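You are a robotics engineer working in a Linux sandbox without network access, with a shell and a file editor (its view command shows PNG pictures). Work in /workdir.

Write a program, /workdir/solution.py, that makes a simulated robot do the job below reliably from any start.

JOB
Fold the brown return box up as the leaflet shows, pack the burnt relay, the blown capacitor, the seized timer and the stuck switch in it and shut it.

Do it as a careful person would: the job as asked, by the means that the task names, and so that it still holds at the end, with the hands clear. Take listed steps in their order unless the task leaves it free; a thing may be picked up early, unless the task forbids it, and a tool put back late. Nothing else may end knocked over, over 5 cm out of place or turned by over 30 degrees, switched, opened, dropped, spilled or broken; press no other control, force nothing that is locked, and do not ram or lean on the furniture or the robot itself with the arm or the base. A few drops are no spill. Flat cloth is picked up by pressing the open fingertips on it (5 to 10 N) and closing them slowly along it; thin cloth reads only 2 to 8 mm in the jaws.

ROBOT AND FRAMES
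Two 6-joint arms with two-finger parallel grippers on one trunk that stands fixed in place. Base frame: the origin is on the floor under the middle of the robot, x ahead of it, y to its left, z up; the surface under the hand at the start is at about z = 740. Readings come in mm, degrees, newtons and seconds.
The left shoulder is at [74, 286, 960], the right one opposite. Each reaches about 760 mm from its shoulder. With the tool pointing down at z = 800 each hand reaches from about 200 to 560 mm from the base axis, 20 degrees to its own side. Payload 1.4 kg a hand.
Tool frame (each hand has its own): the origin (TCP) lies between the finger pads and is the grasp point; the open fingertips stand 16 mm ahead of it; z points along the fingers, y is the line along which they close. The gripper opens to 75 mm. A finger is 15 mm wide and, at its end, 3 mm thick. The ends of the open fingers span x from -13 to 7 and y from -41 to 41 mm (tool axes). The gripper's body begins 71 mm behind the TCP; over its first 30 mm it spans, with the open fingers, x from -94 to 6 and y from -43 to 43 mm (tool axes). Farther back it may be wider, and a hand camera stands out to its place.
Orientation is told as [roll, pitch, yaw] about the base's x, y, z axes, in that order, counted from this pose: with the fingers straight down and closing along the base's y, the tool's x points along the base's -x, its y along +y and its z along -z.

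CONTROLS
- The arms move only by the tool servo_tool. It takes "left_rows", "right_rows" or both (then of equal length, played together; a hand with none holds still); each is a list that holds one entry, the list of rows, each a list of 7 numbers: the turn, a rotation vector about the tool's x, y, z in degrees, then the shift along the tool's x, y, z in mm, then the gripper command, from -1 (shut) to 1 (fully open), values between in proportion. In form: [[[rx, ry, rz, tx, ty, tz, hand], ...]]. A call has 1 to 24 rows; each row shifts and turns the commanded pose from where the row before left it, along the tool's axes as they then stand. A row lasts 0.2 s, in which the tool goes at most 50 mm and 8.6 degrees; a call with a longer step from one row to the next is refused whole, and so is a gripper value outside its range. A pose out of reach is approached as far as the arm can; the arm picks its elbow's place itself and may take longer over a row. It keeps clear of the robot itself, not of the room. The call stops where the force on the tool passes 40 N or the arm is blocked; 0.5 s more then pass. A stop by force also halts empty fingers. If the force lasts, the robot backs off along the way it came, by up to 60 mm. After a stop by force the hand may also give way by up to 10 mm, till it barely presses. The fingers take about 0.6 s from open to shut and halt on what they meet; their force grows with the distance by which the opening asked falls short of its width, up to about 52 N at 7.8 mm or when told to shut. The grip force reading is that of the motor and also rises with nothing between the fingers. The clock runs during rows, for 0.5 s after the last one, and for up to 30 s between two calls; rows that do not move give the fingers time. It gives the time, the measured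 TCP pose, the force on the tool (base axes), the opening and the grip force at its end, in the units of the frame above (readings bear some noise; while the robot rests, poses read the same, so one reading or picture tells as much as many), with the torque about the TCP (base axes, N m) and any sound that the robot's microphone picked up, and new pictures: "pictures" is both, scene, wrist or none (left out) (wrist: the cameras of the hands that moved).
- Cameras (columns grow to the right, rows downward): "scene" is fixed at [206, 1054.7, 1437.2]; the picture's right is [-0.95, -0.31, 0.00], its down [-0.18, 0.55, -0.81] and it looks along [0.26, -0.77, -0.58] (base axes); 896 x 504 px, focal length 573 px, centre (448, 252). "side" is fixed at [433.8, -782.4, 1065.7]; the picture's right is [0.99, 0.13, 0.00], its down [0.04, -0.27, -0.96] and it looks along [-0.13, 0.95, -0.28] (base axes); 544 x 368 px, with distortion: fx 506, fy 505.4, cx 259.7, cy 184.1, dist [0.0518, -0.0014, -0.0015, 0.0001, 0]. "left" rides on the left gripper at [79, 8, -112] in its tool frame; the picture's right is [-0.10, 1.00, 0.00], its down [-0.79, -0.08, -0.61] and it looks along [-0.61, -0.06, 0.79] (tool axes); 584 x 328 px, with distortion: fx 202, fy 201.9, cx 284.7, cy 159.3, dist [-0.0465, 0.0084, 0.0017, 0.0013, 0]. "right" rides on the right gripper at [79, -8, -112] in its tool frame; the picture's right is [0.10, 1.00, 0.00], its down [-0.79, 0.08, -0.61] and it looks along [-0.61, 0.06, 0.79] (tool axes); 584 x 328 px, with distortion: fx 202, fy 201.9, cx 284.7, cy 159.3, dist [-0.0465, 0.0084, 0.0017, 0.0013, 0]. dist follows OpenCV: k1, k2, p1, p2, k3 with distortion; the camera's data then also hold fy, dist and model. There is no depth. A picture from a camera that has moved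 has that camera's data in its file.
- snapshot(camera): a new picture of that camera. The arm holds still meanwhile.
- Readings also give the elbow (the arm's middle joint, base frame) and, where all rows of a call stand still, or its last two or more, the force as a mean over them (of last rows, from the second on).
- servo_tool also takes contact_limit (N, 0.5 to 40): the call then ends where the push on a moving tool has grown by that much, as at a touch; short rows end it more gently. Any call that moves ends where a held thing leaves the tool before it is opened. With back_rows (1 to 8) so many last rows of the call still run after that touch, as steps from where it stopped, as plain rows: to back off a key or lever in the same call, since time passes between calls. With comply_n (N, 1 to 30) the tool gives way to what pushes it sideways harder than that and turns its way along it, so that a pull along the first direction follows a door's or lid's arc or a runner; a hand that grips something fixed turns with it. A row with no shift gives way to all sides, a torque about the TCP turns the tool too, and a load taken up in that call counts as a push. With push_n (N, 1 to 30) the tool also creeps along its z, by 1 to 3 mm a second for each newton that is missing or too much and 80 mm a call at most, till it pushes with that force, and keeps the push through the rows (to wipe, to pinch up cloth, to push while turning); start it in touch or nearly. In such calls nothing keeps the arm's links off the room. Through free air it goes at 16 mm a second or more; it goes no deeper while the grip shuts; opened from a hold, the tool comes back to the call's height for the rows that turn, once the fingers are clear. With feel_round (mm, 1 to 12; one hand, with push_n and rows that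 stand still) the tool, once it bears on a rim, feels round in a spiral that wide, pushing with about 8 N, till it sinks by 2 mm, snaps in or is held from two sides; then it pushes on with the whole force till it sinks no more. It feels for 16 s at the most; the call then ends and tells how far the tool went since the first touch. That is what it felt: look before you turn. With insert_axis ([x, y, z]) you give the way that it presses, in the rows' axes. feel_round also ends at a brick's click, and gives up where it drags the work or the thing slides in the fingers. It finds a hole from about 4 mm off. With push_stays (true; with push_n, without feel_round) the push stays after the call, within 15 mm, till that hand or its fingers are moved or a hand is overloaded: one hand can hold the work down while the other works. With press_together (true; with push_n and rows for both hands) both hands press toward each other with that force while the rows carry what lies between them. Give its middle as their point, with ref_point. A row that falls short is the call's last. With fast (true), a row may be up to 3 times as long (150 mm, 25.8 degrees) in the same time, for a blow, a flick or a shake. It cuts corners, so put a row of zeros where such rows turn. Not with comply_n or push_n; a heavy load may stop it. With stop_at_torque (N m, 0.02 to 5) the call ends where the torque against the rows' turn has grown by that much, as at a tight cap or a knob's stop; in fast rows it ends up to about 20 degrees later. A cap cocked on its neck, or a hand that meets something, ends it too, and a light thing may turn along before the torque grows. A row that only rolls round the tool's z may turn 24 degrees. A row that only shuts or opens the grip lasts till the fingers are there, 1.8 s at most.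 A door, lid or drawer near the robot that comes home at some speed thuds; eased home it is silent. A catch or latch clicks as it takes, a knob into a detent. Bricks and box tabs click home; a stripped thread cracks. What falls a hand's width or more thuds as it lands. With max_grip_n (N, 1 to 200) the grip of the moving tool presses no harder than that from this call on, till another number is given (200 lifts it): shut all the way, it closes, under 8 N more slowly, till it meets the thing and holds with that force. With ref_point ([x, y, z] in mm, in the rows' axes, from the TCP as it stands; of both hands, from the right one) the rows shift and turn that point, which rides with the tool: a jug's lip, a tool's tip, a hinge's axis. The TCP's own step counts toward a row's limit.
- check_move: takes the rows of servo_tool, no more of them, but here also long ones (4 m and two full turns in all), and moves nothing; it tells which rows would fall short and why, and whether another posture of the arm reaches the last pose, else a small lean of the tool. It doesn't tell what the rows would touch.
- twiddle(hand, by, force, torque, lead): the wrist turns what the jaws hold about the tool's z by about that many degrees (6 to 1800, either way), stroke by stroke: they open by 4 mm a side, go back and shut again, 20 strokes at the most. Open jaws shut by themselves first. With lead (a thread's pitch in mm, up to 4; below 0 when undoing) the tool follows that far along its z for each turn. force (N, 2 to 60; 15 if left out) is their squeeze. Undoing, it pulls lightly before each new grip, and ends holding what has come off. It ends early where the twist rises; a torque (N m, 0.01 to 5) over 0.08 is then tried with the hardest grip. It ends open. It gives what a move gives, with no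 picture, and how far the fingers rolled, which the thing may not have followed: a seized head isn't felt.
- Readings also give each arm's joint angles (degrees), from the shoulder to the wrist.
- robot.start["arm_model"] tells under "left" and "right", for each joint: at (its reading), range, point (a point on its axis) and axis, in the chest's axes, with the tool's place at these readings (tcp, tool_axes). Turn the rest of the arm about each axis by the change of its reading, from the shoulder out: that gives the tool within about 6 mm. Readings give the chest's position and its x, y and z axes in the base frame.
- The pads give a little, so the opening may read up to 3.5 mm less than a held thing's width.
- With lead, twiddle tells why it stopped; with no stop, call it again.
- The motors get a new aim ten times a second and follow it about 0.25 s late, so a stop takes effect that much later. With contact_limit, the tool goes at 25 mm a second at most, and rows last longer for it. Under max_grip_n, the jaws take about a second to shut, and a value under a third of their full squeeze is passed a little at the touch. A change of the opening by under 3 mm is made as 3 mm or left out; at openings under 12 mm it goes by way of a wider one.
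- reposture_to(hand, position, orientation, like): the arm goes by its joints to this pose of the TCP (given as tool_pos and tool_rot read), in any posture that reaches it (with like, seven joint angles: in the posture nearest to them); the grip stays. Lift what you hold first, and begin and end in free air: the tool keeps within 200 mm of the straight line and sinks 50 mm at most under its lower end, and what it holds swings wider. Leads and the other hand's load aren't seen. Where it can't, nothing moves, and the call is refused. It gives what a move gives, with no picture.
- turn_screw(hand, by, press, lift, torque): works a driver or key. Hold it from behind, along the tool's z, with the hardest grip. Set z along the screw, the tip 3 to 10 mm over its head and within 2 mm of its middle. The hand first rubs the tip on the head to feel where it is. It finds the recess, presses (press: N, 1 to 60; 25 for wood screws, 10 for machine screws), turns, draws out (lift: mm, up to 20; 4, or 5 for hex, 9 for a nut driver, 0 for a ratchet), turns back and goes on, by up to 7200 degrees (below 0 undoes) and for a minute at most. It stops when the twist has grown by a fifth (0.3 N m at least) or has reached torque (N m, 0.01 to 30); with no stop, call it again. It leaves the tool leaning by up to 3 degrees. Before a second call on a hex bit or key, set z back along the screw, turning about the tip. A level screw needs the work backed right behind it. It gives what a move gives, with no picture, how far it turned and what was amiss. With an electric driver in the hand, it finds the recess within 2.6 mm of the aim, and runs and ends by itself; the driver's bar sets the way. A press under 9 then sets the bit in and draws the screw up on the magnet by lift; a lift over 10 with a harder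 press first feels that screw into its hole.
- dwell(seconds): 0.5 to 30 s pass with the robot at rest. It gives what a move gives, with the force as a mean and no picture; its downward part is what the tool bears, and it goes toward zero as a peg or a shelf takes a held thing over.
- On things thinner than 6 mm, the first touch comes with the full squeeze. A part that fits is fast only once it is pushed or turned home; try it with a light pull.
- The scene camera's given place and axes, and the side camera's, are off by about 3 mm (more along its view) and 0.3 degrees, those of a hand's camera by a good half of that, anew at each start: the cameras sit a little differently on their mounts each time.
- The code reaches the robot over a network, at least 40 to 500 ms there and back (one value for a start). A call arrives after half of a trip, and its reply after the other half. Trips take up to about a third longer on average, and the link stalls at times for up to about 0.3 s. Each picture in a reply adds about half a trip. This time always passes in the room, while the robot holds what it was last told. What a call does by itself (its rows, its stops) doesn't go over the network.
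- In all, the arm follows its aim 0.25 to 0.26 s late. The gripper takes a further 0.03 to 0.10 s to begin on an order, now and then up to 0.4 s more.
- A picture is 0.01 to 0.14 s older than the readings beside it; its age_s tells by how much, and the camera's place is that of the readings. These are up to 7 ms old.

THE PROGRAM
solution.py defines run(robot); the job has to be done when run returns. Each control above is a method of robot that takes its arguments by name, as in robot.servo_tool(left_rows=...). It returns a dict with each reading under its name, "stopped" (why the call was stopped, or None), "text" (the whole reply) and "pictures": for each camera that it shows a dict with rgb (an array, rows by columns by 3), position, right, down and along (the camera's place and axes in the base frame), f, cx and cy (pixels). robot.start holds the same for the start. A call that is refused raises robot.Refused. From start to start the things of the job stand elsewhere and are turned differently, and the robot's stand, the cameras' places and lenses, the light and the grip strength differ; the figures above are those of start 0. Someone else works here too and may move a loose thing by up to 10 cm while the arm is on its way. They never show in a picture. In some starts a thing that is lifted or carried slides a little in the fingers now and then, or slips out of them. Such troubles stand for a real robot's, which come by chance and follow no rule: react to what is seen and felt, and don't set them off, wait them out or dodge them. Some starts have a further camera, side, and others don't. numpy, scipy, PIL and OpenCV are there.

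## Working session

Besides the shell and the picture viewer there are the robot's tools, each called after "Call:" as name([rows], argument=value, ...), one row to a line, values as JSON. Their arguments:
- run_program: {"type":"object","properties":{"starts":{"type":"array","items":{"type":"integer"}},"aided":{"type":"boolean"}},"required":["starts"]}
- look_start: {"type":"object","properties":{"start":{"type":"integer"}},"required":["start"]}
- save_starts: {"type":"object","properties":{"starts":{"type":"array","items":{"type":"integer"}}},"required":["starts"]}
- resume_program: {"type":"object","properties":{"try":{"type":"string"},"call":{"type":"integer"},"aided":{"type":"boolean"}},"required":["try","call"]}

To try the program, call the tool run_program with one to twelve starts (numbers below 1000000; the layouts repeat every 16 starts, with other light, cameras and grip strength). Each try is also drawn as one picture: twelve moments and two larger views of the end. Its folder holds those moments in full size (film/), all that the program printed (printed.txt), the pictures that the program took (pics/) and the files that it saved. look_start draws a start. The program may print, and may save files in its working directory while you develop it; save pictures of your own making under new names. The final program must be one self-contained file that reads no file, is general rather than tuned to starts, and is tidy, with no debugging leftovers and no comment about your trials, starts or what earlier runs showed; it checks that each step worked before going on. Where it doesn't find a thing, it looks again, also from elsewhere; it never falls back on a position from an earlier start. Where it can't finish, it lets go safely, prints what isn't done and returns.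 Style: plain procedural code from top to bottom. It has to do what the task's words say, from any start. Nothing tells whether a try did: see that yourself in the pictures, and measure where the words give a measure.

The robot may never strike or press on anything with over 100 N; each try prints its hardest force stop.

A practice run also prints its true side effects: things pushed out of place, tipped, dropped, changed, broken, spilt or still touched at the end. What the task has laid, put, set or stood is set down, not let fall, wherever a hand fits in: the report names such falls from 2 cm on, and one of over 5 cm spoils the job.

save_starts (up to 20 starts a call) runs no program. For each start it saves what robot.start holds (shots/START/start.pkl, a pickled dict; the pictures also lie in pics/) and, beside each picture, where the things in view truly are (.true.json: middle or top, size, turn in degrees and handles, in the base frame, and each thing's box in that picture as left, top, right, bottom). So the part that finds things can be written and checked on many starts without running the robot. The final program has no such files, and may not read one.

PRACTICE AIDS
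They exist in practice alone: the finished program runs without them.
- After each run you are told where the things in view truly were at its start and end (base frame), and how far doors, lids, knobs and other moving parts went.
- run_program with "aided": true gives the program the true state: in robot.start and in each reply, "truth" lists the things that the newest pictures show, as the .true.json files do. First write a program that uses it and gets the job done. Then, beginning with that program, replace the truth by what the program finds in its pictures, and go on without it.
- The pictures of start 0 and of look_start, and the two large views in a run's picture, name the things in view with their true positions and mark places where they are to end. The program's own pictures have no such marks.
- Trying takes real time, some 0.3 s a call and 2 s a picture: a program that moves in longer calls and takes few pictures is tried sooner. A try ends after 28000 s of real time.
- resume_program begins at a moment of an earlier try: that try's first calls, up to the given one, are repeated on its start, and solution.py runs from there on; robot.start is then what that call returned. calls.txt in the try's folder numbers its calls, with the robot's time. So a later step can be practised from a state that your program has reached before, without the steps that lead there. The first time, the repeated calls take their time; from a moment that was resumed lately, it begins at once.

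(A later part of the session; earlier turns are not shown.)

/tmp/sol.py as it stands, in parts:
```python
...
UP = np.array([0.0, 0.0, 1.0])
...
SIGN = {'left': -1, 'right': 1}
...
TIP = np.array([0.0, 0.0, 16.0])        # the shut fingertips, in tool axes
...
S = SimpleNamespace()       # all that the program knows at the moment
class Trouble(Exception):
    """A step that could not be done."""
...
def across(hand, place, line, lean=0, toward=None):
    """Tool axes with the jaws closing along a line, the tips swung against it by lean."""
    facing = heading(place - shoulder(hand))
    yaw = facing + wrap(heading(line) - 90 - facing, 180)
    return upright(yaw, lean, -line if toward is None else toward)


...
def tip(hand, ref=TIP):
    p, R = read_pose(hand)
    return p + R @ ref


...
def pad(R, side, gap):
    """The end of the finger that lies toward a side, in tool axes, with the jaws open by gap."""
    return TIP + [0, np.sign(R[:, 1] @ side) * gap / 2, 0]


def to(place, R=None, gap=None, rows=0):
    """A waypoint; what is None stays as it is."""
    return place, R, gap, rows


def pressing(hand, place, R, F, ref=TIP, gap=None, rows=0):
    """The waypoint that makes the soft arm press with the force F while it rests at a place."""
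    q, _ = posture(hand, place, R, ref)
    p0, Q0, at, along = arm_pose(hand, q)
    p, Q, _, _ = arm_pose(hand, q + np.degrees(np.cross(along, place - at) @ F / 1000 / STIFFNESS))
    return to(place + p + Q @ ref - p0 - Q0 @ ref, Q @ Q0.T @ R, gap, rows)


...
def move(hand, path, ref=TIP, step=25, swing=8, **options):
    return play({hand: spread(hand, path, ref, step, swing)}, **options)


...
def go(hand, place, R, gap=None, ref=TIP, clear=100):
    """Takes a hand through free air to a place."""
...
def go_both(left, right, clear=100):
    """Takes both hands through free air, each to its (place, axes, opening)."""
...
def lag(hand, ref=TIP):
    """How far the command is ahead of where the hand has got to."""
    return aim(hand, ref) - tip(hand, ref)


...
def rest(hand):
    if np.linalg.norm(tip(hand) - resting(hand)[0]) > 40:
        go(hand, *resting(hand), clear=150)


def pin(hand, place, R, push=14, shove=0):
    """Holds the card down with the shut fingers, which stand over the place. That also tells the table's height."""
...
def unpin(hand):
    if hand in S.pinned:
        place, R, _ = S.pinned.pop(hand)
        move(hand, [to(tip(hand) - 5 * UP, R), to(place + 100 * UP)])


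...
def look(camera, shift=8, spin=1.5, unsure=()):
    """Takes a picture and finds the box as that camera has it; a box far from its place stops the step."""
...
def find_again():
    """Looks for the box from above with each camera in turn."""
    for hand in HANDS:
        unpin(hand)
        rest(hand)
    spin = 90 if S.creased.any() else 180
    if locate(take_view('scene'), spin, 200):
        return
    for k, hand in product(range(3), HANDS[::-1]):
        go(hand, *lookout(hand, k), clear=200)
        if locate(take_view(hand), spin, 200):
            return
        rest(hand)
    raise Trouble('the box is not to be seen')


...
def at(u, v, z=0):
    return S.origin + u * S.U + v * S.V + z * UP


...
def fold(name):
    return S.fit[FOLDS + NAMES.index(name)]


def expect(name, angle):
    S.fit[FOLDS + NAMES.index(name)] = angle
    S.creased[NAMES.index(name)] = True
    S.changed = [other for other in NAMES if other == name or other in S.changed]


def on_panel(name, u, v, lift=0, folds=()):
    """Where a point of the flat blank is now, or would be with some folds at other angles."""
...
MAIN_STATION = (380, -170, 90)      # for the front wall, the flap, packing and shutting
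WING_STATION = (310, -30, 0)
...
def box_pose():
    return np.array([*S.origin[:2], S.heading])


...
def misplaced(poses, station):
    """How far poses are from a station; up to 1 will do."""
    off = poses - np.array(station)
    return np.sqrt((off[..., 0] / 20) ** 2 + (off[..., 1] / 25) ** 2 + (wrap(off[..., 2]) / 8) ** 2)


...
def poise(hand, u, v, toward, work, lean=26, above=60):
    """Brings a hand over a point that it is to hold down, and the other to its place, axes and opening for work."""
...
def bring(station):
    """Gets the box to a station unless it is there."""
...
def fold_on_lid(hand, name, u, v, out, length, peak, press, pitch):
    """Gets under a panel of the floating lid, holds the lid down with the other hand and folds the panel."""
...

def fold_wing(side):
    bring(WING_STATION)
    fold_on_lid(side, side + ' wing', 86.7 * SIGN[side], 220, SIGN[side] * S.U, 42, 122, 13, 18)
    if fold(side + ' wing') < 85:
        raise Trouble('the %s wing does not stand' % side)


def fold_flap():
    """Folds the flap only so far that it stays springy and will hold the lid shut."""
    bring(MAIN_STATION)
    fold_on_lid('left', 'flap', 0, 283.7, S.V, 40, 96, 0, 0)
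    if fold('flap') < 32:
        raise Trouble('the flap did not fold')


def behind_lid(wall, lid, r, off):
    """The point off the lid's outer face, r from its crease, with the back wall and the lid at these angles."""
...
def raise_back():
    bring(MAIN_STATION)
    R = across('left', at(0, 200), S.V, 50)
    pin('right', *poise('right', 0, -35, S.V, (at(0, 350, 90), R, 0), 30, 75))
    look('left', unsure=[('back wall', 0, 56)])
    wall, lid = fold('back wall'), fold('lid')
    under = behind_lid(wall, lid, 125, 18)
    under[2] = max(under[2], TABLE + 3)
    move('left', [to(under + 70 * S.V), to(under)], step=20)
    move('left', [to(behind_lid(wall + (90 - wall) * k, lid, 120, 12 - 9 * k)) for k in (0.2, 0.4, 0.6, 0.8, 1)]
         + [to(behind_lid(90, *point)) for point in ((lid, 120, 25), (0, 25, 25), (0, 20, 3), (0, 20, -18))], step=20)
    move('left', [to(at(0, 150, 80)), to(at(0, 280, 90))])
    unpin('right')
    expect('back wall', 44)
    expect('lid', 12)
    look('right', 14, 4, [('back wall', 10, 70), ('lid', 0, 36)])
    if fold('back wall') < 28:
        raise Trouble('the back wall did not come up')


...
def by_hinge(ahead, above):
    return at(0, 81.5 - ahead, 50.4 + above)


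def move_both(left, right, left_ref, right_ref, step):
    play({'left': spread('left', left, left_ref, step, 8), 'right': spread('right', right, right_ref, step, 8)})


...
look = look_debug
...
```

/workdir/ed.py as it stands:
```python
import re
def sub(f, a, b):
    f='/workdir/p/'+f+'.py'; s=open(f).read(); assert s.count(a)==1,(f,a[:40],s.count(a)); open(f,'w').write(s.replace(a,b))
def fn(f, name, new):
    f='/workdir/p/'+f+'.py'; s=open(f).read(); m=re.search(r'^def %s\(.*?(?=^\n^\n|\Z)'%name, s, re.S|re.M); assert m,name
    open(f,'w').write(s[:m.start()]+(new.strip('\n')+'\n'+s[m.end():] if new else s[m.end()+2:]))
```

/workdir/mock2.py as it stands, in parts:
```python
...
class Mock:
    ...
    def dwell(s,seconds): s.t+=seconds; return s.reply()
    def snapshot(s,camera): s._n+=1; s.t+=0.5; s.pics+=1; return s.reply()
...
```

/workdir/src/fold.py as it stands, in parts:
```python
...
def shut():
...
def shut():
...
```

```bash
cd /workdir && grep -h "=====" runs/055_start104/log.txt; for c in 211 329 374; do grep "^$c " runs/055_start104/calls.txt | cut -c1-60; done; grep -h "=====" runs/056_start131/log.txt | tail -3;  grep "^277 " runs/056_start131/calls.txt | cut -c1-60; ./lg 055_start104 329 420 all | cut -c1-220 | head -90
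```

```text
===== 6 fold in the right front ear after call 211
===== 7 fold in the left front ear after call 226
===== 8 fold in the right back ear after call 241
===== 9 fold in the left back ear after call 256
===== 10 fold the front wall after call 271
===== 11 bend the back wall after call 319
===== 12 fold the right wing after call 329
===== 13 fold the left wing after call 374
211 354.7 s snapshot
329 587.1 s snapshot
374 666.4 s snapshot
===== 10 fold the front wall after call 218
===== 11 bend the back wall after call 267
===== 12 fold the right wing after call 277
277 527.7 s snapshot
329 r: BW=18 box(375,-172,741,80) |  BW=16 LS=97 box(371,-167,744,82) 0.94
===== 12 fold the right wing after call 329
330 go R(92,2,81) e(1,2,3) F(-3,-1,0) o40
331 r:  box(375,-172,741,80) |   box(379,-173,742,82) 0.90
332 take_wall R(92,0,27) e(1,2,3) F(1,1,0) o40
333 grip R(91,-2,24) e(0,0,0) F(-1,0,1) o2
334 slide R(-76,40,27) e(-1,-1,-1) F(2,1,-1) o2
335 release R(-77,41,79) e(0,1,-4) F(0,0,-1) o30
336 r: RS=91 box(319,-38,741,-3) |   box(309,-33,742,-1) 0.96
337 go_both L(-18,200,91) e(-4,0,3) F(-1,-3,0) R(157,220,67) e(1,0,1) F(0,-1,0)
338 l:  box(319,-38,741,-3) |   box(320,-43,742,-2) 0.98
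339 r:  box(319,-38,741,-3) |   box(316,-43,739,-3) 1.00
340 get_under R(151,218,2) e(-4,2,15) F(-2,-5,4)
341 get_under R(115,220,5) e(3,2,-1) F(0,0,0)
342 pin L(-24,204,6) e(30,43,72) F(0,0,15)
343 fold_on_lid R(117,221,3) e(4,6,1) F(-1,0,-1)
344 sweep R(112,222,12) e(19,0,-26) F(3,2,-5)
345 sweep R(96,223,25) e(23,1,-25) F(2,5,-5)
346 sweep R(87,223,27) e(34,2,-19) F(6,0,0)
347 sweep R(81,222,27) e(39,6,-12) F(7,-4,-1)
348 sweep R(71,222,27) e(42,12,-6) F(6,1,1)
349 sweep R(66,222,22) e(27,15,7) F(5,-2,3)
350 sweep R(66,222,22) e(27,16,8) F(6,-1,3)
351 sweep R(65,222,22) e(27,16,8) F(4,1,3)
352 sweep R(65,222,22) e(24,14,6) F(5,-1,3)
353 sweep R(65,222,22) e(26,16,7) F(5,0,2)
354 sweep R(58,221,7) e(7,38,34) F(6,-1,11)
355 sweep R(103,219,98) e(-1,-1,-6) F(1,-3,-2)
356 unpin L(-22,199,97) e(-5,-5,-9) F(0,-1,0)
357 r: RW=92 box(319,-37,741,-4) |  RW=88 box(318,-44,739,-2) 0.97
##### Trouble when trying to fold the right wing: the right wing does not stand.
358 go L(-451,-36,215) e(1,-1,13) F(0,2,0)
359 go L(-459,-116,204) e(1,0,13) F(-1,1,1)
360 go R(377,-91,190) e(-2,1,-1) F(0,1,0)
361 s:  box(319,-37,741,-4) | LOCATE scene True  box(315,-54,740,-4) 
362 go_both L(-18,200,90) e(-3,0,2) F(0,1,1) R(159,225,68) e(2,5,1) F(-1,0,0)
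363 l:  box(319,-37,741,-4) |   box(320,-38,743,-3) 0.96
364 r:  box(319,-37,741,-4) |   box(317,-43,739,-3) 1.00
365 get_under R(153,214,3) e(-1,6,15) F(1,-1,5)
366 get_under R(114,220,8) e(2,2,1) F(0,1,0)
367 pin L(-23,202,4) e(35,49,70) F(0,0,13)
368 sweep R(97,226,38) e(2,2,-2) F(0,2,0)
369 sweep R(72,221,35) e(8,4,-3) F(0,3,0)
370 sweep R(60,221,28) e(7,7,6) F(2,-2,2)
371 sweep R(50,220,9) e(-8,35,35) F(1,1,8)
372 sweep R(111,220,100) e(0,0,-5) F(1,-1,-2)
373 unpin L(-25,199,98) e(-5,-4,-9) F(1,3,-1)
374 r: RW=96 box(318,-37,741,-4) |  RW=93 box(320,-42,739,-2) 0.90
===== 13 fold the left wing after call 374
375 go_both L(-161,219,75) e(-4,-1,9) F(0,-2,1) R(17,204,91) e(3,4,3) F(1,-2,1)
376 r:  box(318,-37,741,-4) |   box(321,-40,740,-2) 0.99
377 l:  box(318,-37,741,-4) |   box(322,-41,741,-3) 0.93
378 get_under L(-158,213,4) e(-5,1,19) F(-1,-1,4)
379 get_under L(-120,216,12) e(-8,-2,4) F(1,4,0)
380 pin R(10,200,0) e(-32,37,57) F(0,-1,14)
381 fold_on_lid L(-127,217,5) e(-15,4,0) F(-3,-2,0)
382 sweep L(-116,219,32) e(-14,-4,-11) F(-1,-1,-2)
383 sweep L(-89,211,37) e(-8,-2,0) F(0,0,-1)
384 sweep L(-67,214,33) e(-8,-2,2) F(0,0,0)
385 sweep L(-59,201,2) e(1,18,35) F(-2,-2,8)
386 sweep L(-117,215,103) e(-3,-4,-4) F(1,3,-1)
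387 unpin R(10,200,97) e(-1,1,-5) F(1,-4,-1)
388 l:  box(316,-40,741,-3) |   box(320,-43,741,-1) 0.94
##### Trouble when trying to fold the left wing: the left wing does not stand.
389 go L(-460,-118,202) e(1,-2,13) F(1,-1,-1)
390 go R(376,-93,188) e(-3,3,-2) F(0,1,0)
391 s:  box(316,-40,741,-3) | LOCATE scene True  box(313,-56,740,-3) 
392 go_both L(-163,221,74) e(-6,1,8) F(-1,-1,0) R(14,203,91) e(0,3,3) F(0,1,1)
393 r:  box(316,-40,741,-3) |   box(319,-41,738,-2) 0.99
394 l:  box(316,-40,741,-3) |   box(320,-41,741,-2) 0.96
395 get_under L(-153,213,4) e(-3,2,19) F(-1,-1,3)
396 get_under L(-120,218,14) e(-8,0,5) F(-1,0,1)
397 pin R(18,201,0) e(-27,29,59) F(1,-2,16)
398 fold_on_lid L(-127,217,5) e(-15,4,1) F(-1,-2,0)
399 sweep L(-114,219,35) e(-13,-4,-8) F(-1,2,-1)
400 sweep L(-86,208,35) e(-6,-3,-3) F(0,-1,0)
401 sweep L(-64,211,28) e(-5,-2,1) F(-2,-5,-1)
402 sweep L(-59,199,3) e(4,22,36) F(-1,0,8)
403 sweep L(-115,218,102) e(-2,-3,-5) F(-2,-1,-1)
404 unpin R(15,201,94) e(2,1,-7) F(1,-2,-1)
405 l:  box(314,-43,741,-2) |   box(316,-46,741,-0) 0.98
##### Trouble when trying to fold the left wing: the left wing does not stand.
406 go L(-462,-103,202) e(4,-1,13) F(1,0,0)
407 go R(371,-101,188) e(-3,-1,-1) F(1,2,1)
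##### Not done: fold the left wing, fold the flap, raise the back wall, pack the parts, shut the lid.
##### 6:211/30s 7:226/30s 8:241/30s 9:256/30s 10:271/94s 11:319/18s 12:329/79s 13:374/57s FAILED  real 2771
```

```bash
cd /workdir && python3 build.py 055_start104:13 pics=raise_back,shut_lid,move_both
```

```text
resume 055_start104 call 374 t 666.4
1932 lines
```

Call:
resume_program(try="055_start104", call=374, aided=true)

```text
start 104: the program ran to its end; ended at 955 s after 156 calls; force stops 0; side effects: none; picture: runs/057_start104/film.png
truly, at the start (base frame, mm): brown return box middle [312.0, 97.0, 741.0], turned -94.0 degrees; burnt relay middle [457.0, -112.0, 750.0], turned 40.0 degrees; brown return box inside top [314.0, 97.0, 743.0], turned -94.0 degrees; blown capacitor middle [372.0, -146.0, 750.0], turned 150.0 degrees; seized timer middle [378.0, -219.0, 751.0], turned -89.0 degrees; stuck switch middle [259.0, -134.0, 750.0], turned 139.0 degrees; brown return box back wall middle [418.0, 89.0, 741.0], turned to -0.0 degrees (shut 90.0, open 0.0); brown return box right side middle [303.0, -18.0, 741.0], turned to 0.0 degrees (shut 90.0, open 0.0); brown return box front wall middle [206.0, 106.0, 741.0], turned to -0.0 degrees (shut 90.0, open 0.0); brown return box left side middle [321.0, 213.0, 741.0], turned to 0.0 degrees (shut 90.0, open 0.0); brown return box wall top middle [178.0, 108.0, 741.0], turned to -0.0 degrees (shut 90.0, open 0.0); brown return box right back ear middle [409.0, -26.0, 741.0], turned to 0.0 degrees (shut 90.0, open 0.0); brown return box left back ear middle [426.0, 205.0, 741.0], turned to 0.0 degrees (shut 90.0, open 0.0); brown return box right front ear middle [196.0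, -10.0, 741.0], turned to -0.0 degrees (shut 90.0, open 0.0); brown return box left front ear middle [214.0, 221.0, 741.0], turned to -0.0 degrees (shut 90.0, open 0.0); brown return box inner wall middle [151.0, 110.0, 741.0], turned to -0.0 degrees (shut 90.0, open 0.0)
truly, at the end (base frame, mm): brown return box middle [377.0, -231.0, 741.0], turned -14.0 degrees; burnt relay middle [336.0, -187.0, 753.0], turned -14.0 degrees; brown return box inside top [377.0, -230.0, 743.0], turned -14.0 degrees; blown capacitor middle [399.0, -262.0, 753.0], turned 162.0 degrees; seized timer middle [412.0, -202.0, 754.0], turned -16.0 degrees; stuck switch middle [331.0, -248.0, 753.0], turned -15.0 degrees; brown return box left front ear middle [298.0, -293.0, 766.0], turned to 89.6 degrees (shut 90.0, open 0.0); brown return box wall top middle [358.0, -308.0, 790.0], turned to 92.4 degrees (shut 90.0, open 0.0); brown return box front wall middle [357.0, -311.0, 766.0], turned to 89.4 degrees (shut 90.0, open 0.0); brown return box inner wall middle [359.0, -304.0, 766.0], turned to 86.8 degrees (shut 90.0, open 0.0); brown return box left side middle [288.0, -210.0, 766.0], turned to 90.9 degrees (shut 90.0, open 0.0); brown return box right front ear middle [418.0, -322.0, 766.0], turned to 89.6 degrees (shut 90.0, open 0.0); brown return box left lid wing middle [312.0, -132.0, 853.0], turned to 92.0 degrees (shut 90.0, open 0.0); brown return box lid flap middle [395.0, -156.0, 946.0], turned to 17.7 degrees (shut 90.0, open 0.0); brown return box right side middle [465.0, -253.0, 766.0], turned to 90.5 degrees (shut 90.0, open 0.0); brown return box lid middle [400.0, -133.0, 853.0], turned to 52.2 degrees (shut 90.0, open 0.0)
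truly, parts that move: brown return box back wall turns from 90 (shut) to 0 (open) degrees: -0 at the start, -0 to 90.5 on the way, 48 at the end; brown return box right side turns from 90 (shut) to 0 (open) degrees: 0 at the start, 0 to 93.8 on the way, 90.5 at the end; brown return box front wall turns from 90 (shut) to 0 (open) degrees: -0 at the start, -0.1 to 90.7 on the way, 89.4 at the end; brown return box left side turns from 90 (shut) to 0 (open) degrees: 0 at the start, 0 to 92 on the way, 90.9 at the end; brown return box wall top turns from 90 (shut) to 0 (open) degrees: -0 at the start, -0.1 to 97.7 on the way, 92.4 at the end; brown return box right back ear turns from 90 (shut) to 0 (open) degrees: 0 at the start, -35.3 to 168.7 on the way, 87.4 at the end; brown return box left back ear turns from 90 (shut) to 0 (open) degrees: 0 at the start, -40.4 to 170.6 on the way, 87.7 at the end; brown return box right front ear turns from 90 (shut) to 0 (open) degrees: -0 at the start, -35.3 to 165.8 on the way, 89.6 at the end
Trouble when trying to fold the left wing: the left wing does not stand.
Trouble when trying to raise the back wall: the back wall did not come up.
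Trouble when trying to shut the lid: the lid does not stay shut.
Trouble when trying to shut the lid: the right hand missed the side wall.
Not done: shut the lid.
13:374/54s 14:405/40s 15:426/49s 16:448/85s 17:500/56s FAILED  real 2320
```

```bash
cd /workdir; ./lg 057_start104 374 540 all | cut -c1-230
```

```text
375 go_both L(-161,220,75) e(-5,0,9) F(-1,-1,1) R(17,204,93) e(2,4,5) F(0,1,1)
376 r: RW=96 BW=16 RBe=85 LBe=87 RS=91 LS=91 WT=90 box(318,-37,741,-4) |   box(321,-40,740,-2) 0.99
377 l: IW=90 box(318,-37,741,-4) |   box(323,-40,741,-3) 0.97
378 get_under L(-156,213,4) e(-5,1,19) F(-1,-3,4)
379 get_under L(-106,217,10) e(-9,-3,4) F(-2,-2,1)
380 pin R(12,201,0) e(-31,38,58) F(0,0,12)
381 sweep L(-116,217,14) e(-18,-9,-28) F(-1,-2,-4)
382 sweep L(-112,216,21) e(-36,-6,-32) F(-6,-1,-3)
383 sweep L(-84,215,38) e(-33,-5,-25) F(-4,-2,-2)
384 sweep L(-42,205,26) e(-6,-4,-2) F(-2,-5,0)
385 sweep L(-47,202,65) e(-4,-4,-7) F(1,1,-1)
386 unpin R(11,200,97) e(-1,2,-5) F(-1,5,-1)
387 l: LW=45 LFe=90 box(314,-41,741,-4) |  LFe=88 LW=47 box(315,-47,741,-3) 0.96
##### Trouble when trying to fold the left wing: the left wing does not stand.
388 release L(-67,191,133) e(2,2,4) F(2,4,0) o25
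389 go L(-460,-120,192) e(2,1,3) F(0,-1,2) o4
390 go R(373,-83,188) e(-4,-1,-1) F(0,2,2)
391 s: RFe=90 FW=89 box(314,-41,741,-4) | LOCATE scene True  box(310,-61,740,-4) 
392 go_both L(-157,221,74) e(-1,1,7) F(1,1,0) R(16,201,91) e(1,1,3) F(1,-1,2)
393 r:  box(314,-41,741,-4) |   box(316,-44,739,-3) 0.99
394 l:  box(314,-41,741,-4) |   box(316,-45,741,-3) 0.98
395 get_under L(-151,215,5) e(4,4,20) F(-1,-3,4)
396 get_under L(-99,221,17) e(-1,1,9) F(1,2,0)
397 pin R(14,202,0) e(-29,28,57) F(0,2,14)
398 sweep L(-103,220,22) e(-12,-2,-12) F(-2,4,-2)
399 sweep L(-96,218,28) e(-20,-3,-16) F(-4,-4,-3)
400 sweep L(-84,218,37) e(-28,-1,-7) F(-2,0,-1)
401 sweep L(-68,220,36) e(-21,10,8) F(-5,-4,3)
402 sweep L(-51,214,8) e(9,46,49) F(-2,1,8)
403 sweep L(-110,221,108) e(0,1,0) F(1,-1,-1)
404 unpin R(13,201,96) e(0,1,-5) F(1,-5,-2)
405 l: LW=92 box(310,-45,741,-2) |  LW=96 box(315,-45,741,-1) 0.99
===== 14 fold the flap after call 405
406 go L(-461,-111,194) e(2,1,5) F(-1,2,0)
407 go R(88,3,78) e(-3,3,0) F(1,0,1) o40
408 r:  box(310,-45,741,-2) |   box(308,-41,739,-1) 0.89
409 take_wall R(91,0,28) e(-4,3,1) F(0,0,1) o40
410 grip R(92,-1,26) e(-3,2,-2) F(0,0,0) o2
411 slide R(124,168,29) e(-1,2,0) F(-1,2,-1) o2
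412 release R(125,168,80) e(1,0,-5) F(0,-1,-1) o30
413 r:  box(380,-169,741,86) |   box(383,-169,738,87) 0.96
414 go_both L(3,352,74) e(3,0,8) F(0,0,0) R(5,202,90) e(5,2,2) F(-2,-1,0) o10
415 r:  box(380,-169,741,86) |   box(381,-164,741,87) 0.98
416 l:  box(380,-169,741,86) |   box(388,-167,743,87) 0.97
417 get_under L(-1,349,2) e(3,-2,12) F(-3,-1,3)
418 get_under L(2,294,8) e(2,1,2) F(1,0,-1)
419 pin R(-5,201,-1) e(30,44,50) F(-1,-2,16)
420 sweep L(2,302,15) e(1,7,-16) F(2,2,-4)
421 sweep L(0,298,23) e(-1,13,-12) F(1,2,-4)
422 sweep L(0,289,28) e(-1,15,-8) F(0,4,-1)
423 sweep L(0,281,29) e(-2,17,-3) F(-3,4,-1)
424 sweep L(1,333,85) e(1,0,0) F(1,0,-1)
425 unpin R(-5,204,94) e(2,0,-7) F(1,0,-1)
426 l: FL=42 box(378,-172,741,85) |  FL=43 box(392,-170,742,88) 0.95
===== 15 raise the back wall after call 426
427 go_both L(3,349,96) e(3,-1,6) F(-1,0,0) R(2,-34,80) e(2,1,2) F(0,0,1)
428 r:  box(378,-172,741,85) |   box(379,-174,740,87) 0.89
429 pin R(3,-33,9) e(13,26,37) F(-4,2,18)
430 l:  box(378,-172,742,85) |  WT=86 box(391,-169,743,87) 0.91
431 raise_back L(1,254,31) e(1,1,3) F(-2,0,1) IW=88 FW=89 FL=42 WT=92 RFe=90 LFe=90 RS=91 LS=91 RW=96 LW=92 box(378,-172,742,85 t0)
432 raise_back L(4,93,72) e(4,8,1) F(-1,4,1) IW=85 FW=89 BW=68 WT=94 LID=3 RFe=90 RBe=88 LFe=90 RS=91 LBe=89 RW=96 box(378,-177,748,85 t4)
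433 raise_back L(3,71,71) e(3,8,1) F(-2,3,0) IW=85 BW=89 FW=89 WT=94 LID=3 RBe=90 RFe=90 LFe=90 LBe=90 RS=91 RW=96 box(378,-177,748,85 t4)
434 raise_back L(0,280,91) e(0,0,1) F(-1,0,0) IW=85 FW=89 WT=94 RFe=90 FL=42 LFe=90 RS=91 LS=91 RBe=86 LBe=88 box(378,-177,747,85 t4)
435 unpin R(-13,-39,97) e(-1,1,-4) F(0,0,-1)
436 r: WT=94 IW=85 box(379,-181,741,85) |  WT=85 IW=86 box(380,-183,744,86) 0.86
##### Trouble when trying to raise the back wall: the back wall did not come up.
437 go L(-203,589,189) e(4,-1,3) F(1,1,-1)
438 go R(-147,-245,184) e(0,3,-2) F(0,-1,2)
439 s: BW=27 box(379,-181,741,85) | LOCATE scene True WT=85 box(376,-203,740,84) 
440 go_both L(2,352,95) e(2,2,5) F(-2,0,1) R(1,-34,78) e(1,1,0) F(-1,-1,0)
441 r:  box(379,-181,741,85) |  WT=85 box(381,-178,745,85) 0.96
442 pin R(4,-38,4) e(14,21,32) F(-5,1,18)
443 l:  box(379,-181,742,85) |  WT=85 FL=47 box(389,-166,741,85) 0.92
444 raise_back L(3,245,68) e(3,1,3) F(0,1,0) FL=42 IW=85 FW=90 WT=94 RFe=90 LFe=90 RS=91 LS=91 RW=96 LW=92 box(379,-181,742,85 t0)
445 raise_back L(4,70,73) e(4,6,3) F(-1,2,1) IW=84 LID=3 FW=89 WT=95 BW=80 RFe=90 RBe=89 LFe=90 RS=91 RW=96 LBe=89 box(379,-191,742,84 t0)
446 raise_back L(2,278,91) e(2,-2,1) F(0,0,-1) IW=84 FW=89 WT=95 FL=41 RFe=90 LFe=90 RS=91 LS=91 RBe=86 LBe=88 box(379,-191,741,84 t0)
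447 unpin R(-8,-47,104) e(-1,1,-3) F(0,-1,0)
448 r:  box(379,-193,742,83) |  WT=85 FL=47 LFe=85 box(379,-191,743,84) 0.92
===== 16 pack the parts after call 448
449 go L(-221,592,189) e(4,0,3) F(2,1,0)
450 go R(173,-55,94) e(-2,-1,2) F(2,0,0) o74
PARTS tim(556,-259,0) rel(552,-332,359) cap(630,-255,-179) | TRUE rel(542,-331,750,-3,0) cap(622,-260,750,176,0) tim(550,-261,751,-4,0) swi(625,-331,750,-3,0)
452 go R(185,-49,43) e(0,0,1) F(-2,-1,1) o74
PARTS tim(555,-259,360) | TRUE rel(542,-331,750,-3,0) cap(622,-260,750,176,0) tim(550,-261,751,-4,0) swi(625,-331,750,-3,0)
454 take_part R(185,-50,-1) e(1,-1,6) F(-1,1,2) o72
455 grip R(186,-51,-2) e(2,-1,5) F(-3,0,1) o44
456 carry R(181,-52,31) e(-3,-2,-7) F(3,1,-2) o44
457 carry R(40,32,65) e(0,0,-5) F(4,1,0) o44
458 r:  box(379,-193,742,83) |  FW=95 WT=86 LFe=85 box(376,-188,746,84) 0.87
459 carry R(42,32,30) e(1,0,0) F(0,1,0) o44
460 put_down R(42,33,-2) e(3,1,5) F(-1,-2,4) o44
461 release R(43,32,54) e(0,-1,-4) F(0,0,-1) o60
462 go R(185,-132,92) e(-1,-3,3) F(0,0,1) o75
PARTS cap(542,-334,1) swi(625,-329,-178) rel(619,-258,-183) | TRUE rel(542,-331,750,-3,0) cap(622,-260,750,176,0) tim(414,-159,754,-10,0) swi(625,-331,750,-3,0)
464 go R(181,-130,39) e(-2,-2,0) F(-4,-1,0) o75
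PARTS rel(546,-332,1) | TRUE rel(542,-331,750,-3,0) cap(622,-260,750,176,0) tim(414,-159,754,-10,0) swi(625,-331,750,-3,0)
466 take_part R(189,-126,-5) e(0,-2,5) F(-2,-1,3) o61
467 grip R(191,-127,-4) e(3,-3,6) F(0,-1,2) o32
468 carry R(183,-128,28) e(-4,-3,-7) F(2,0,-2) o32
469 carry R(-35,33,67) e(0,1,-3) F(1,1,-1) o32
470 r:  box(380,-190,742,83) |  FW=96 WT=87 box(378,-182,747,84) 0.97
471 carry R(-33,33,31) e(2,1,1) F(0,0,1) o32
472 put_down R(-34,33,-2) e(3,2,5) F(-2,0,6) o32
473 release R(-33,32,54) e(1,-1,-4) F(0,0,-1) o48
474 go R(246,-57,90) e(-1,-2,1) F(0,0,0) o75
PARTS cap(630,-262,-180) swi(632,-335,179) | TRUE rel(335,-155,821,-10,1) cap(622,-260,750,176,0) tim(415,-156,754,-10,0) swi(625,-331,750,-3,0)
476 go R(266,-54,41) e(3,0,1) F(-5,-1,-1) o75
PARTS cap(626,-261,-179) swi(628,-332,184) | TRUE rel(335,-155,821,-10,1) cap(622,-260,750,176,0) tim(415,-156,754,-10,0) swi(625,-331,750,-3,0)
478 take_part R(258,-56,-2) e(1,-3,7) F(-1,0,3) o60
479 settle R(258,-55,-3) e(-1,-4,7) F(-3,-1,2) o60
480 grip R(263,-54,-2) e(4,-3,7) F(-1,-1,1) o34
481 carry R(256,-56,31) e(-4,-3,-6) F(4,0,-1) o34
482 carry R(42,-28,69) e(0,-1,-3) F(2,0,0) o34
483 r:  box(381,-186,742,83) |  FW=95 WT=88 box(378,-184,747,84) 0.86
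484 carry R(43,-26,34) e(1,1,2) F(-1,0,0) o34
485 put_down R(44,-26,-2) e(2,2,3) F(-3,-1,5) o34
486 release R(43,-26,54) e(-1,0,-4) F(0,0,-1) o50
487 go R(254,-126,88) e(0,0,0) F(-2,0,1) o74
PARTS swi(626,-335,-184) | TRUE rel(339,-147,753,-10,0) cap(408,-216,753,170,0) tim(415,-156,754,-10,0) swi(625,-331,750,-3,0)
489 go R(269,-125,41) e(3,0,2) F(-7,0,-1) o74
PARTS swi(623,-335,-179) | TRUE rel(339,-147,753,-10,0) cap(408,-216,753,170,0) tim(415,-156,754,-10,0) swi(625,-331,750,-3,0)
491 take_part R(263,-124,-3) e(2,0,8) F(0,0,3) o54
492 grip R(264,-124,-2) e(4,0,8) F(5,0,2) o26
493 carry R(260,-126,29) e(-3,-2,-8) F(-5,-1,-1) o26
494 carry R(-33,-25,70) e(1,2,-3) F(2,0,0) o26
495 r:  box(382,-187,741,83) |  FW=95 WT=88 box(378,-182,748,84) 0.92
496 carry R(-32,-26,34) e(2,1,1) F(1,-1,2) o26
497 put_down R(-35,-25,-2) e(1,2,3) F(0,-1,4) o26
498 release R(-35,-25,55) e(0,1,-3) F(0,-1,-1) o42
499 go R(-10,-14,94) e(0,1,-1) F(-2,-1,0) o74
500 r:  box(382,-187,741,83) |  WT=89 box(380,-187,745,84) 0.95
PARTS cap(411,-213,172) swi(335,-205,171) tim(417,-152,357) rel(341,-145,351) | TRUE rel(339,-148,753,-10,0) cap(408,-216,753,170,0) tim(415,-157,754,-10,0) swi(340,-209,753,-10,0)
===== 17 shut the lid after call 500
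501 go_both L(5,273,76) e(5,3,6) F(0,0,1) o75 R(-1,-138,74) e(-1,2,-1) F(-1,1,0) o42
502 r:  box(379,-209,741,84) |  FW=95 WT=89 box(378,-216,744,84) 0.75
503 l:  box(379,-209,741,84) |  WT=87 box(385,-204,740,84) 0.92
504 move_both L(1,182,59) e(1,3,6) F(2,0,-1) o75 R(-9,-106,29) e(-3,-4,-5) F(0,-1,0) FW=90 WT=95 IW=85 RFe=90 LID=3 LFe=90 FL=42 RW=96 LW=92 BW=53 RS=91 box(377,-223,741,82 t0)
505 move_both L(4,61,55) e(7,15,4) F(-5,6,2) o75 R(-7,-101,32) e(0,-5,-5) F(1,-2,-1) WT=94 FW=90 IW=85 BW=90 RFe=90 RBe=91 LFe=90 LID=60 LBe=91 FL=42 RW=96 box(377,-219,741,81 t0)
506 move_both L(5,60,56) e(5,-1,10) F(-1,1,1) o75 R(-8,-153,124) e(-2,-1,-4) F(0,-1,1) o34 BW=90 RBe=91 LID=59 FL=42 LBe=91 WT=94 RW=96 RS=91 LW=92 FW=90 box(377,-220,741,81 t0)
507 r: BW=90 RBe=91 LID=59 LBe=91 box(377,-220,741,81) |  WT=87 BW=88 LID=63 LBe=90 RS=96 RBe=83 box(371,-226,745,82) 0.91
508 shut_lid R(2,-84,113) e(1,0,2) F(1,0,0) o34 FL=42 BW=90 RBe=91 LID=59 WT=94 LBe=91 FW=90 IW=85 RW=96 RFe=90 box(377,-220,741,81 t0)
509 move_both L(14,64,60) e(8,24,-15) F(0,5,0) o75 R(-2,-60,63) e(0,-6,-2) F(-1,-3,1) o34 WT=94 FL=106 BW=84 FW=90 IW=85 LID=69 RBe=89 LFe=90 RFe=90 LBe=89 box(376,-219,741,80 t0)
510 move_both L(13,53,64) e(6,14,14) F(-4,7,4) o75 R(-1,-60,60) e(1,0,17) F(-1,-2,6) o33 WT=94 FL=126 LID=64 FW=90 IW=85 BW=90 RBe=90 RFe=90 LFe=90 LBe=90 box(375,-223,741,79 t0)
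511 move_both L(16,65,45) e(8,-14,24) F(0,0,3) o75 R(0,-117,102) e(0,0,-4) F(-1,1,0) o34 BW=87 LID=84 RBe=89 FL=64 LBe=89 WT=94 RW=96 FW=89 IW=85 RS=91 LW=92 RFe=90 box(375,-223,741,79 t0)
512 go R(0,-54,95) e(0,1,0) F(-2,1,0) o16
513 pin R(2,-57,46) e(6,19,23) F(-2,-1,12)
514 shut_lid L(16,118,104) e(2,-1,0) F(5,-3,0) o75 WT=94 FL=-9 IW=85 FW=89 LID=92 RFe=90 LFe=90 BW=87 RW=96 LW=92 RBe=90 RS=91 box(375,-223,741,79 t0)
515 shut_lid R(0,-53,68) e(0,2,-2) F(1,0,-1) FL=13 WT=94 IW=85 FW=90 LID=85 LFe=90 RFe=90 BW=87 RW=96 RBe=89 LW=92 LBe=89 box(375,-223,741,79 t0)
516 unpin R(-2,-52,149) e(-2,3,-4) F(0,1,0)
518 r: FL=16 BW=82 box(375,-223,741,79) |  FW=101 WT=87 BW=90 LID=55 FL=87 LFe=85 RBe=83 box(370,-230,748,81) 0.91
##### Trouble when trying to shut the lid: the lid does not stay shut.
519 go L(-165,608,196) e(2,-1,2) F(2,1,1) o75
520 go L(-249,617,183) e(3,-2,1) F(1,2,1) o50
521 go R(-124,-208,180) e(1,3,-2) F(1,-1,0)
522 s: LID=53 LBe=88 box(375,-223,741,79) | LOCATE scene True FW=101 WT=87 FL=55 LFe=85 box(362,-247,740,-10) 
523 go R(90,1,82) e(-1,1,4) F(-1,-1,1) o40
525 s:  box(375,-223,741,79) | LOCATE scene True FW=99 WT=87 LFe=85 box(361,-247,740,-11) 
525 s:  box(375,-223,741,79) |  WT=87 box(362,-216,747,-9) 0.65
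526 take_wall R(91,1,26) e(-2,2,2) F(-1,-1,2) o40
527 settle R(91,0,26) e(-2,2,0) F(0,0,1) o40
528 grip R(91,-2,26) e(-2,0,-1) F(0,3,0) o9
##### Trouble when trying to shut the lid: the right hand missed the side wall.
529 release R(91,-4,94) e(-1,-2,-2) F(0,0,0) o25
530 go R(224,-111,184) e(-1,1,1) F(-1,0,-1)
##### Not done: shut the lid.
##### 13:374/54s 14:405/40s 15:426/49s 16:448/85s 17:500/56s FAILED  real 2320
```

View /workdir/runs/057_start104/film.png

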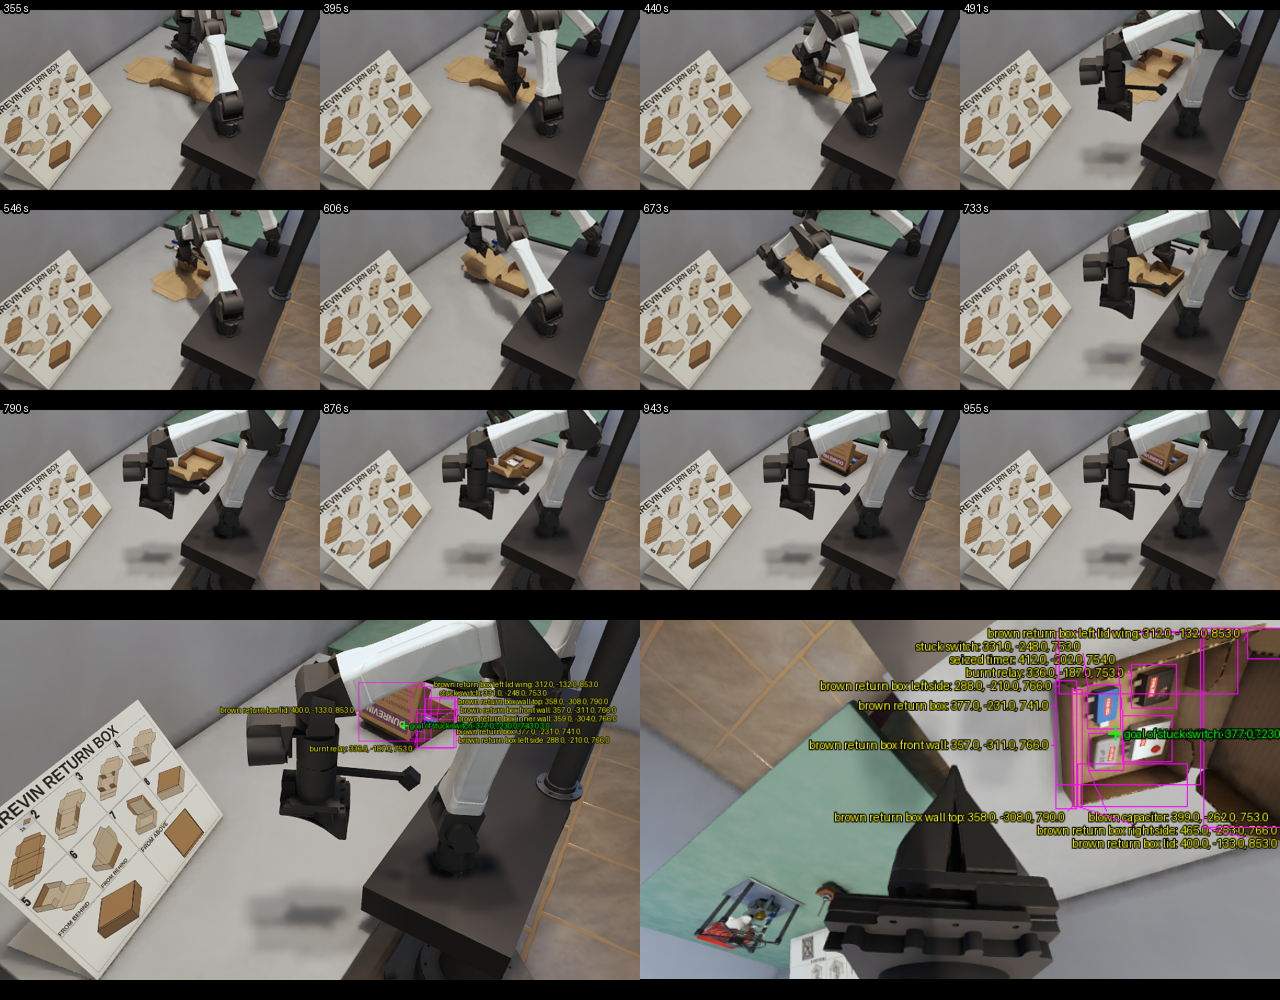

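```bash
cd /workdir && grep -E "^(375|406|427|449|501|519|530) " runs/057_start104/log.txt | cut -c1-40; ls runs/057_start104/pics | tail -30; cat sv.py | head -30
```

```text
375 1134/668 poise>go_both r6 L(-161,220
406 1343/726 rest>go r20 L(-461,-111,194
427 1517/764 poise>go_both r10 L(3,349,9
449 1710/814 rest>go r18 L(-221,592,189)
501 2016/899 shut_lid>go_both r17 L(5,27
519 2260/939 rest>go r24 L(-165,608,196)
530 2320/955 rest>go r7 R(224,-111,184) 
563_right.json
563_right.png
564_right.json
564_right.png
565_right.json
565_right.png
566_left.json
566_left.png
566_right.json
566_right.png
567_left.json
567_left.png
567_right.json
567_right.png
568_left.json
568_left.png
568_right.json
568_right.png
572_left.json
572_left.png
573_right.json
573_right.png
576_right.json
576_right.png
580_scene.json
580_scene.png
582_right.json
582_right.png
583_scene.json
583_scene.png
"""sv.py try n n n ... : montage of saved shots with the fit that followed"""
import sys,glob
from vt import *
M=load_mod(('a_arm','b_see','c_look','d_parts','e_fold')); S=M.S
ims=[]
for n in sys.argv[2:]:
    d=sys.argv[1]
    if ':' in n: d,n=n.split(':')
    cam,r,st=pickle.load(open(f'runs/{d}/shot{int(n):03d}.pkl','rb'))
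    im=cv2.cvtColor(r['pictures'][cam]['rgb'],cv2.COLOR_RGB2BGR); im=cv2.resize(im,(584,328))
    cv2.putText(im,f'{d[-8:]} {n} {cam}',(4,320),cv2.FONT_HERSHEY_SIMPLEX,0.5,(255,255,255),1,cv2.LINE_AA); ims.append(im)
while len(ims)%2: ims.append(ims[0]*0)
cv2.imwrite('v/sv.png',np.vstack([np.hstack(ims[i:i+2]) for i in range(0,len(ims),2)]))
```

```bash
cd /workdir && cat > /tmp/mont.py <<'E'
import sys,cv2,numpy as np
d=sys.argv[1]; ims=[]
for n in sys.argv[2:]:
    im=cv2.imread(f'/workdir/runs/{d}/pics/{n}.png'); im=cv2.resize(im,(584,328))
    cv2.putText(im,n,(4,320),cv2.FONT_HERSHEY_SIMPLEX,0.5,(255,255,255),1,cv2.LINE_AA); ims.append(im)
while len(ims)%2: ims.append(ims[0]*0)
cv2.imwrite('/workdir/v/sv.png',np.vstack([np.hstack(ims[i:i+2]) for i in range(0,len(ims),2)]))
E
cp /tmp/mont.py mont.py; ls runs/057_start104/pics/*.png | tail -24 | xargs -n1 basename | tr '\n' ' '; python3 mont.py 057_start104 564_right 565_right 566_right 566_left 567_right 567_left 568_right 568_left
```

```text
552_right.png 557_right.png 559_right.png 560_left.png 561_left.png 561_right.png 562_left.png 562_right.png 563_left.png 563_right.png 564_right.png 565_right.png 566_left.png 566_right.png 567_left.png 567_right.png 568_left.png 568_right.png 572_left.png 573_right.png 576_right.png 580_scene.png 582_right.png 583_scene.png 
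```

View /workdir/v/sv.png

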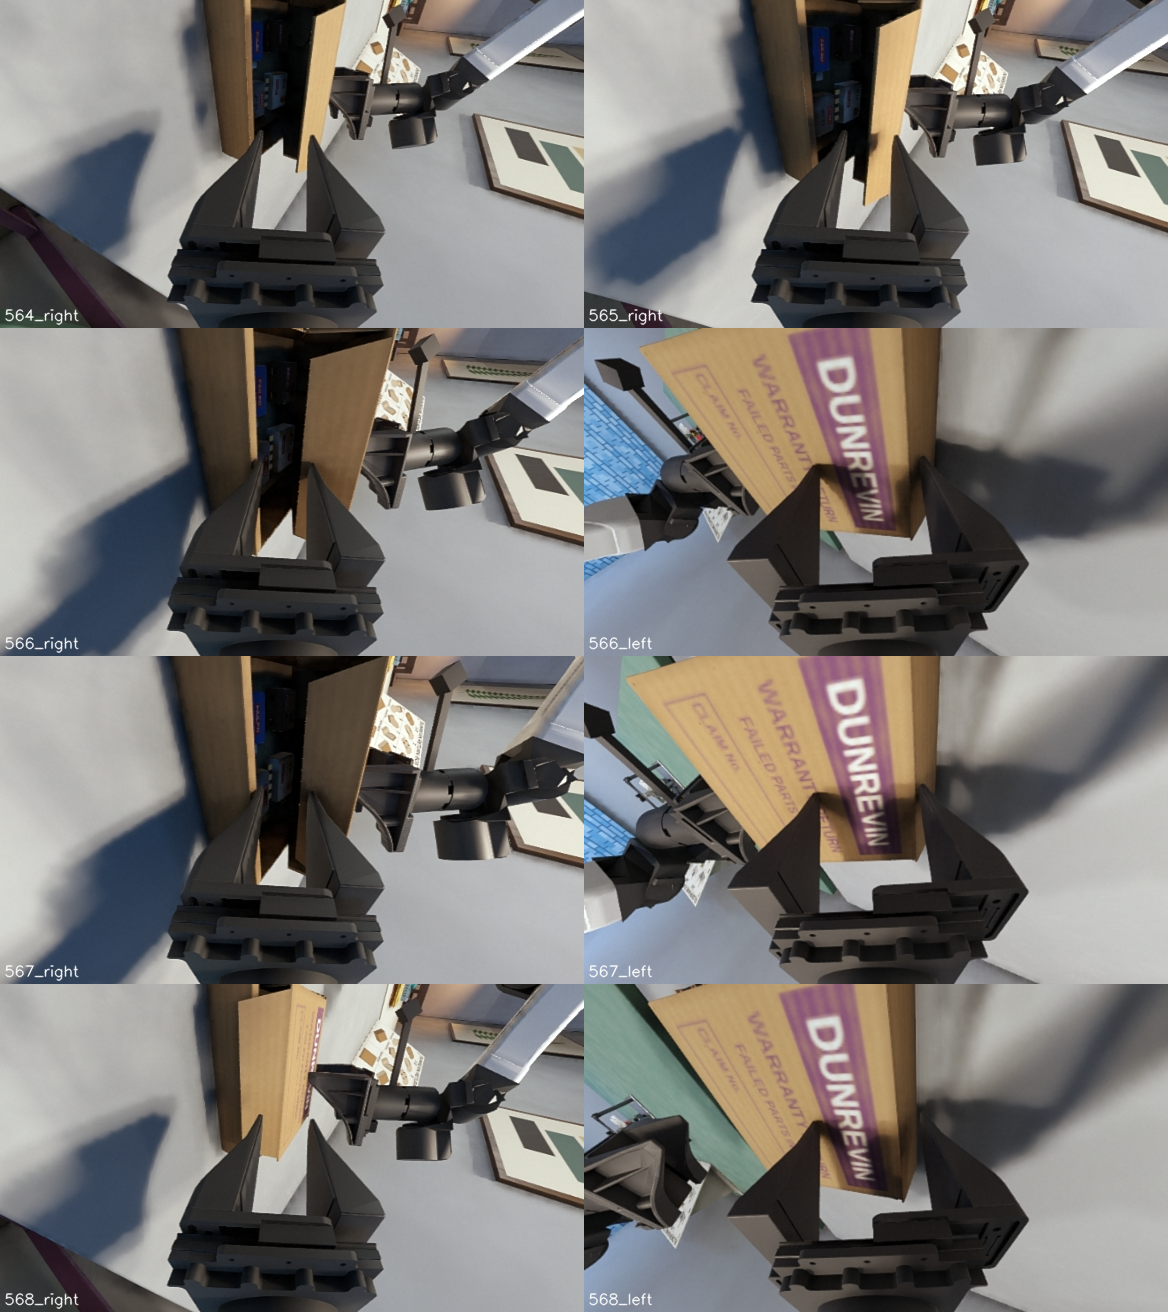

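```bash
cd /workdir && cp -r p p_bak_0240 && python3 - <<'E'
from ed import *
fn('e_fold','shut_lid','''def lean_lid_over(L, low):
    """The left hand's open jaws stand the back wall up and tip the lid over the tray, which the right hand stops."""
    R = across('right', at(0, -80), -S.V, 45)
    go_both((at(0, 350, 60), L, 75), (at(0, -140, 75), R, 0))
    look('right', unsure=[('back wall', 10, 90), ('lid', 0, 80)])
    stop = at(0, -86, 28) + lag('right')
    look('left')
    back = at(0, 83, 30)
    move_both([to(back + 200 * S.V)], [to(stop - 25 * S.V), to(stop)], low, TIP, 15)
    move_both([pressing('left', back + v * S.V, L, -2.5 * S.V - down * UP, low) for v, down in ((55, 0), (25, 1), (0, 2))],
              [pressing('right', stop, R, 2 * S.V, rows=10)], low, TIP, 14)
    move_both([pressing('left', tip('left', low), L, -S.V - 2.2 * UP, low)],
              [to(stop, R, rows=2), to(stop - 60 * S.V + 30 * UP), to(stop - 50 * S.V + 95 * UP, R, 30)], low, TIP, 25)
    expect('back wall', 90)
    expect('lid', 62)
    look('right', unsure=[('lid', 46, 82), ('flap', 26, 100)])


def tuck_flap(L, low):
    """The right hand's jaws take the corner between lid and flap, fold the flap in and lower it behind the front wall."""
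    R = across('right', at(0, -80), -S.V, 45)
    under = pad(R, -S.V, 30)
    back, ahead = tip('left', low), lag('right', under)
    move('right', [to(on_panel('flap', 0, 283.7 + 27, lift) + ahead, R) for lift in (-22, -2)], under, step=12)
    for stage in (((162, 34, 0.5, 1), (153, 27, 2, 1)), ((145, 25, 3, 1), (143, 23, 3.5, 1)), ((143, 2, 3.5, 3),)):
        move_both([pressing('left', back, L, -(1 + push) * S.V - (1 + down) * UP, low, rows=4) for _, _, push, down in stage],
                  [pressing('right', by_hinge(x, z), R, push * S.V - down * UP, under, rows=4) for x, z, push, down in stage],
                  low, under, 12)
    move_both([pressing('left', back, L, -2 * S.V - 7 * UP, low, rows=3)],
              [to(None, rows=3), to(by_hinge(160, 8), R, rows=4), to(by_hinge(200, 25)), to(by_hinge(190, 70))], low, under, 15)


def shut_lid():
    if misplaced(box_pose(), MAIN_STATION) > 4:
        bring(MAIN_STATION)
    L = across('left', at(0, 80), S.V, 38)
    low = pad(L, S.V, 75)
    lean_lid_over(L, low)
    tuck_flap(L, low)
    R = across('right', at(0, -55), S.V, 25, S.V)
    go('right', at(0, -55, 95), R, 0, clear=0)
    pin('right', at(0, -55, 53), R, 10)
    move('left', [to(tip('left', low) + 5 * S.V, L), to(tip('left', low) + 40 * S.V + 60 * UP)], low, step=15)
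    move('right', [to(tip('right'), R), to(at(0, -55, 70))], step=8)
    unpin('right')
    S.reply = S.robot.dwell(seconds=2)
    expect('lid', 90)
    expect('flap', 88)
    look('right', 14, 4, [('lid', 30, 94), ('back wall', 50, 92)])
    if fold('lid') + fold('back wall') < 174:
        expect('flap', 55)
        raise Trouble('the lid does not stay shut')
''')
sub('e_fold',"pin('right', *poise('right', 0, -35, S.V, (at(0, 350, 90), R, 0), 30, 75))","pin('right', *poise('right', 0, 5, S.V, (at(0, 350, 90), R, 0), 18, 75))")
sub('e_fold',"""    expect('back wall', 44)
    expect('lid', 12)
    look('right', 14, 4, [('back wall', 10, 70), ('lid', 0, 36)])
    if fold('back wall') < 28:""","""    expect('back wall', 30)
    expect('lid', 3)
    look('right', 14, 4, [('back wall', 10, 70), ('lid', 0, 36)])
    if fold('back wall') < 21:""")
fn('e_fold','fold_wing','''def fold_wing(side):
    for _ in range(3):
        bring(WING_STATION)
        fold_on_lid(side, side + ' wing', 86.7 * SIGN[side], 220, SIGN[side] * S.U, 42, 122, 13, 18)
        if fold(side + ' wing') > 85:
            return
    raise Trouble('the %s wing does not stand' % side)
''')
fn('e_fold','fold_flap','''def fold_flap():
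    """Folds the flap only so far that it stays springy and will hold the lid shut."""
    for _ in range(3):
        bring(MAIN_STATION)
        fold_on_lid('left', 'flap', 0, 283.7, S.V, 40, 118, 0, 0)
        if fold('flap') > 46:
            return
    raise Trouble('the flap did not fold')
''')
sub('c_look',"spin = 90 if S.creased.any() else 180","spin = 40 if fold('back wall') > 20 else 90 if S.creased.any() else 180")
E
cat > x_nopack.py <<'E'
_carry = carry_out
def carry_out(what, *a):
    if what == 'pack the parts':
        rest('left')
        return True
    done = _carry(what, *a)
    if what == 'shut the lid':
        for _ in range(2):
            S.robot.dwell(seconds=4); S.robot.snapshot(camera='right')
        S.robot.snapshot(camera='scene')
    return done
E
python3 build.py extra=x_nopack.py out=/tmp/sol.py; python3 mock2.py 8 2>&1 | tail -5 | cut -c1-250; python3 build.py 057_start104:14 extra=x_nopack.py pics=raise_back,shut_lid,move_both tries=1
```

```text
1956 lines
layout 8 [312.  97.  -4.] 4
The box is folded, packed and shut.
0:0/0s 1:0/97s 2:49/21s 3:60/19s 4:71/23s 5:87/24s 6:103/28s 7:118/27s 8:133/27s 9:148/27s 10:163/84s 11:209/12s 12:217/37s 13:238/21s 14:252/39s 15:273/20s 17:284/37s  real 4
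time 566.4 calls 307 pics 70 pushes 1
resume 057_start104 call 405 t 720.8
1956 lines
```

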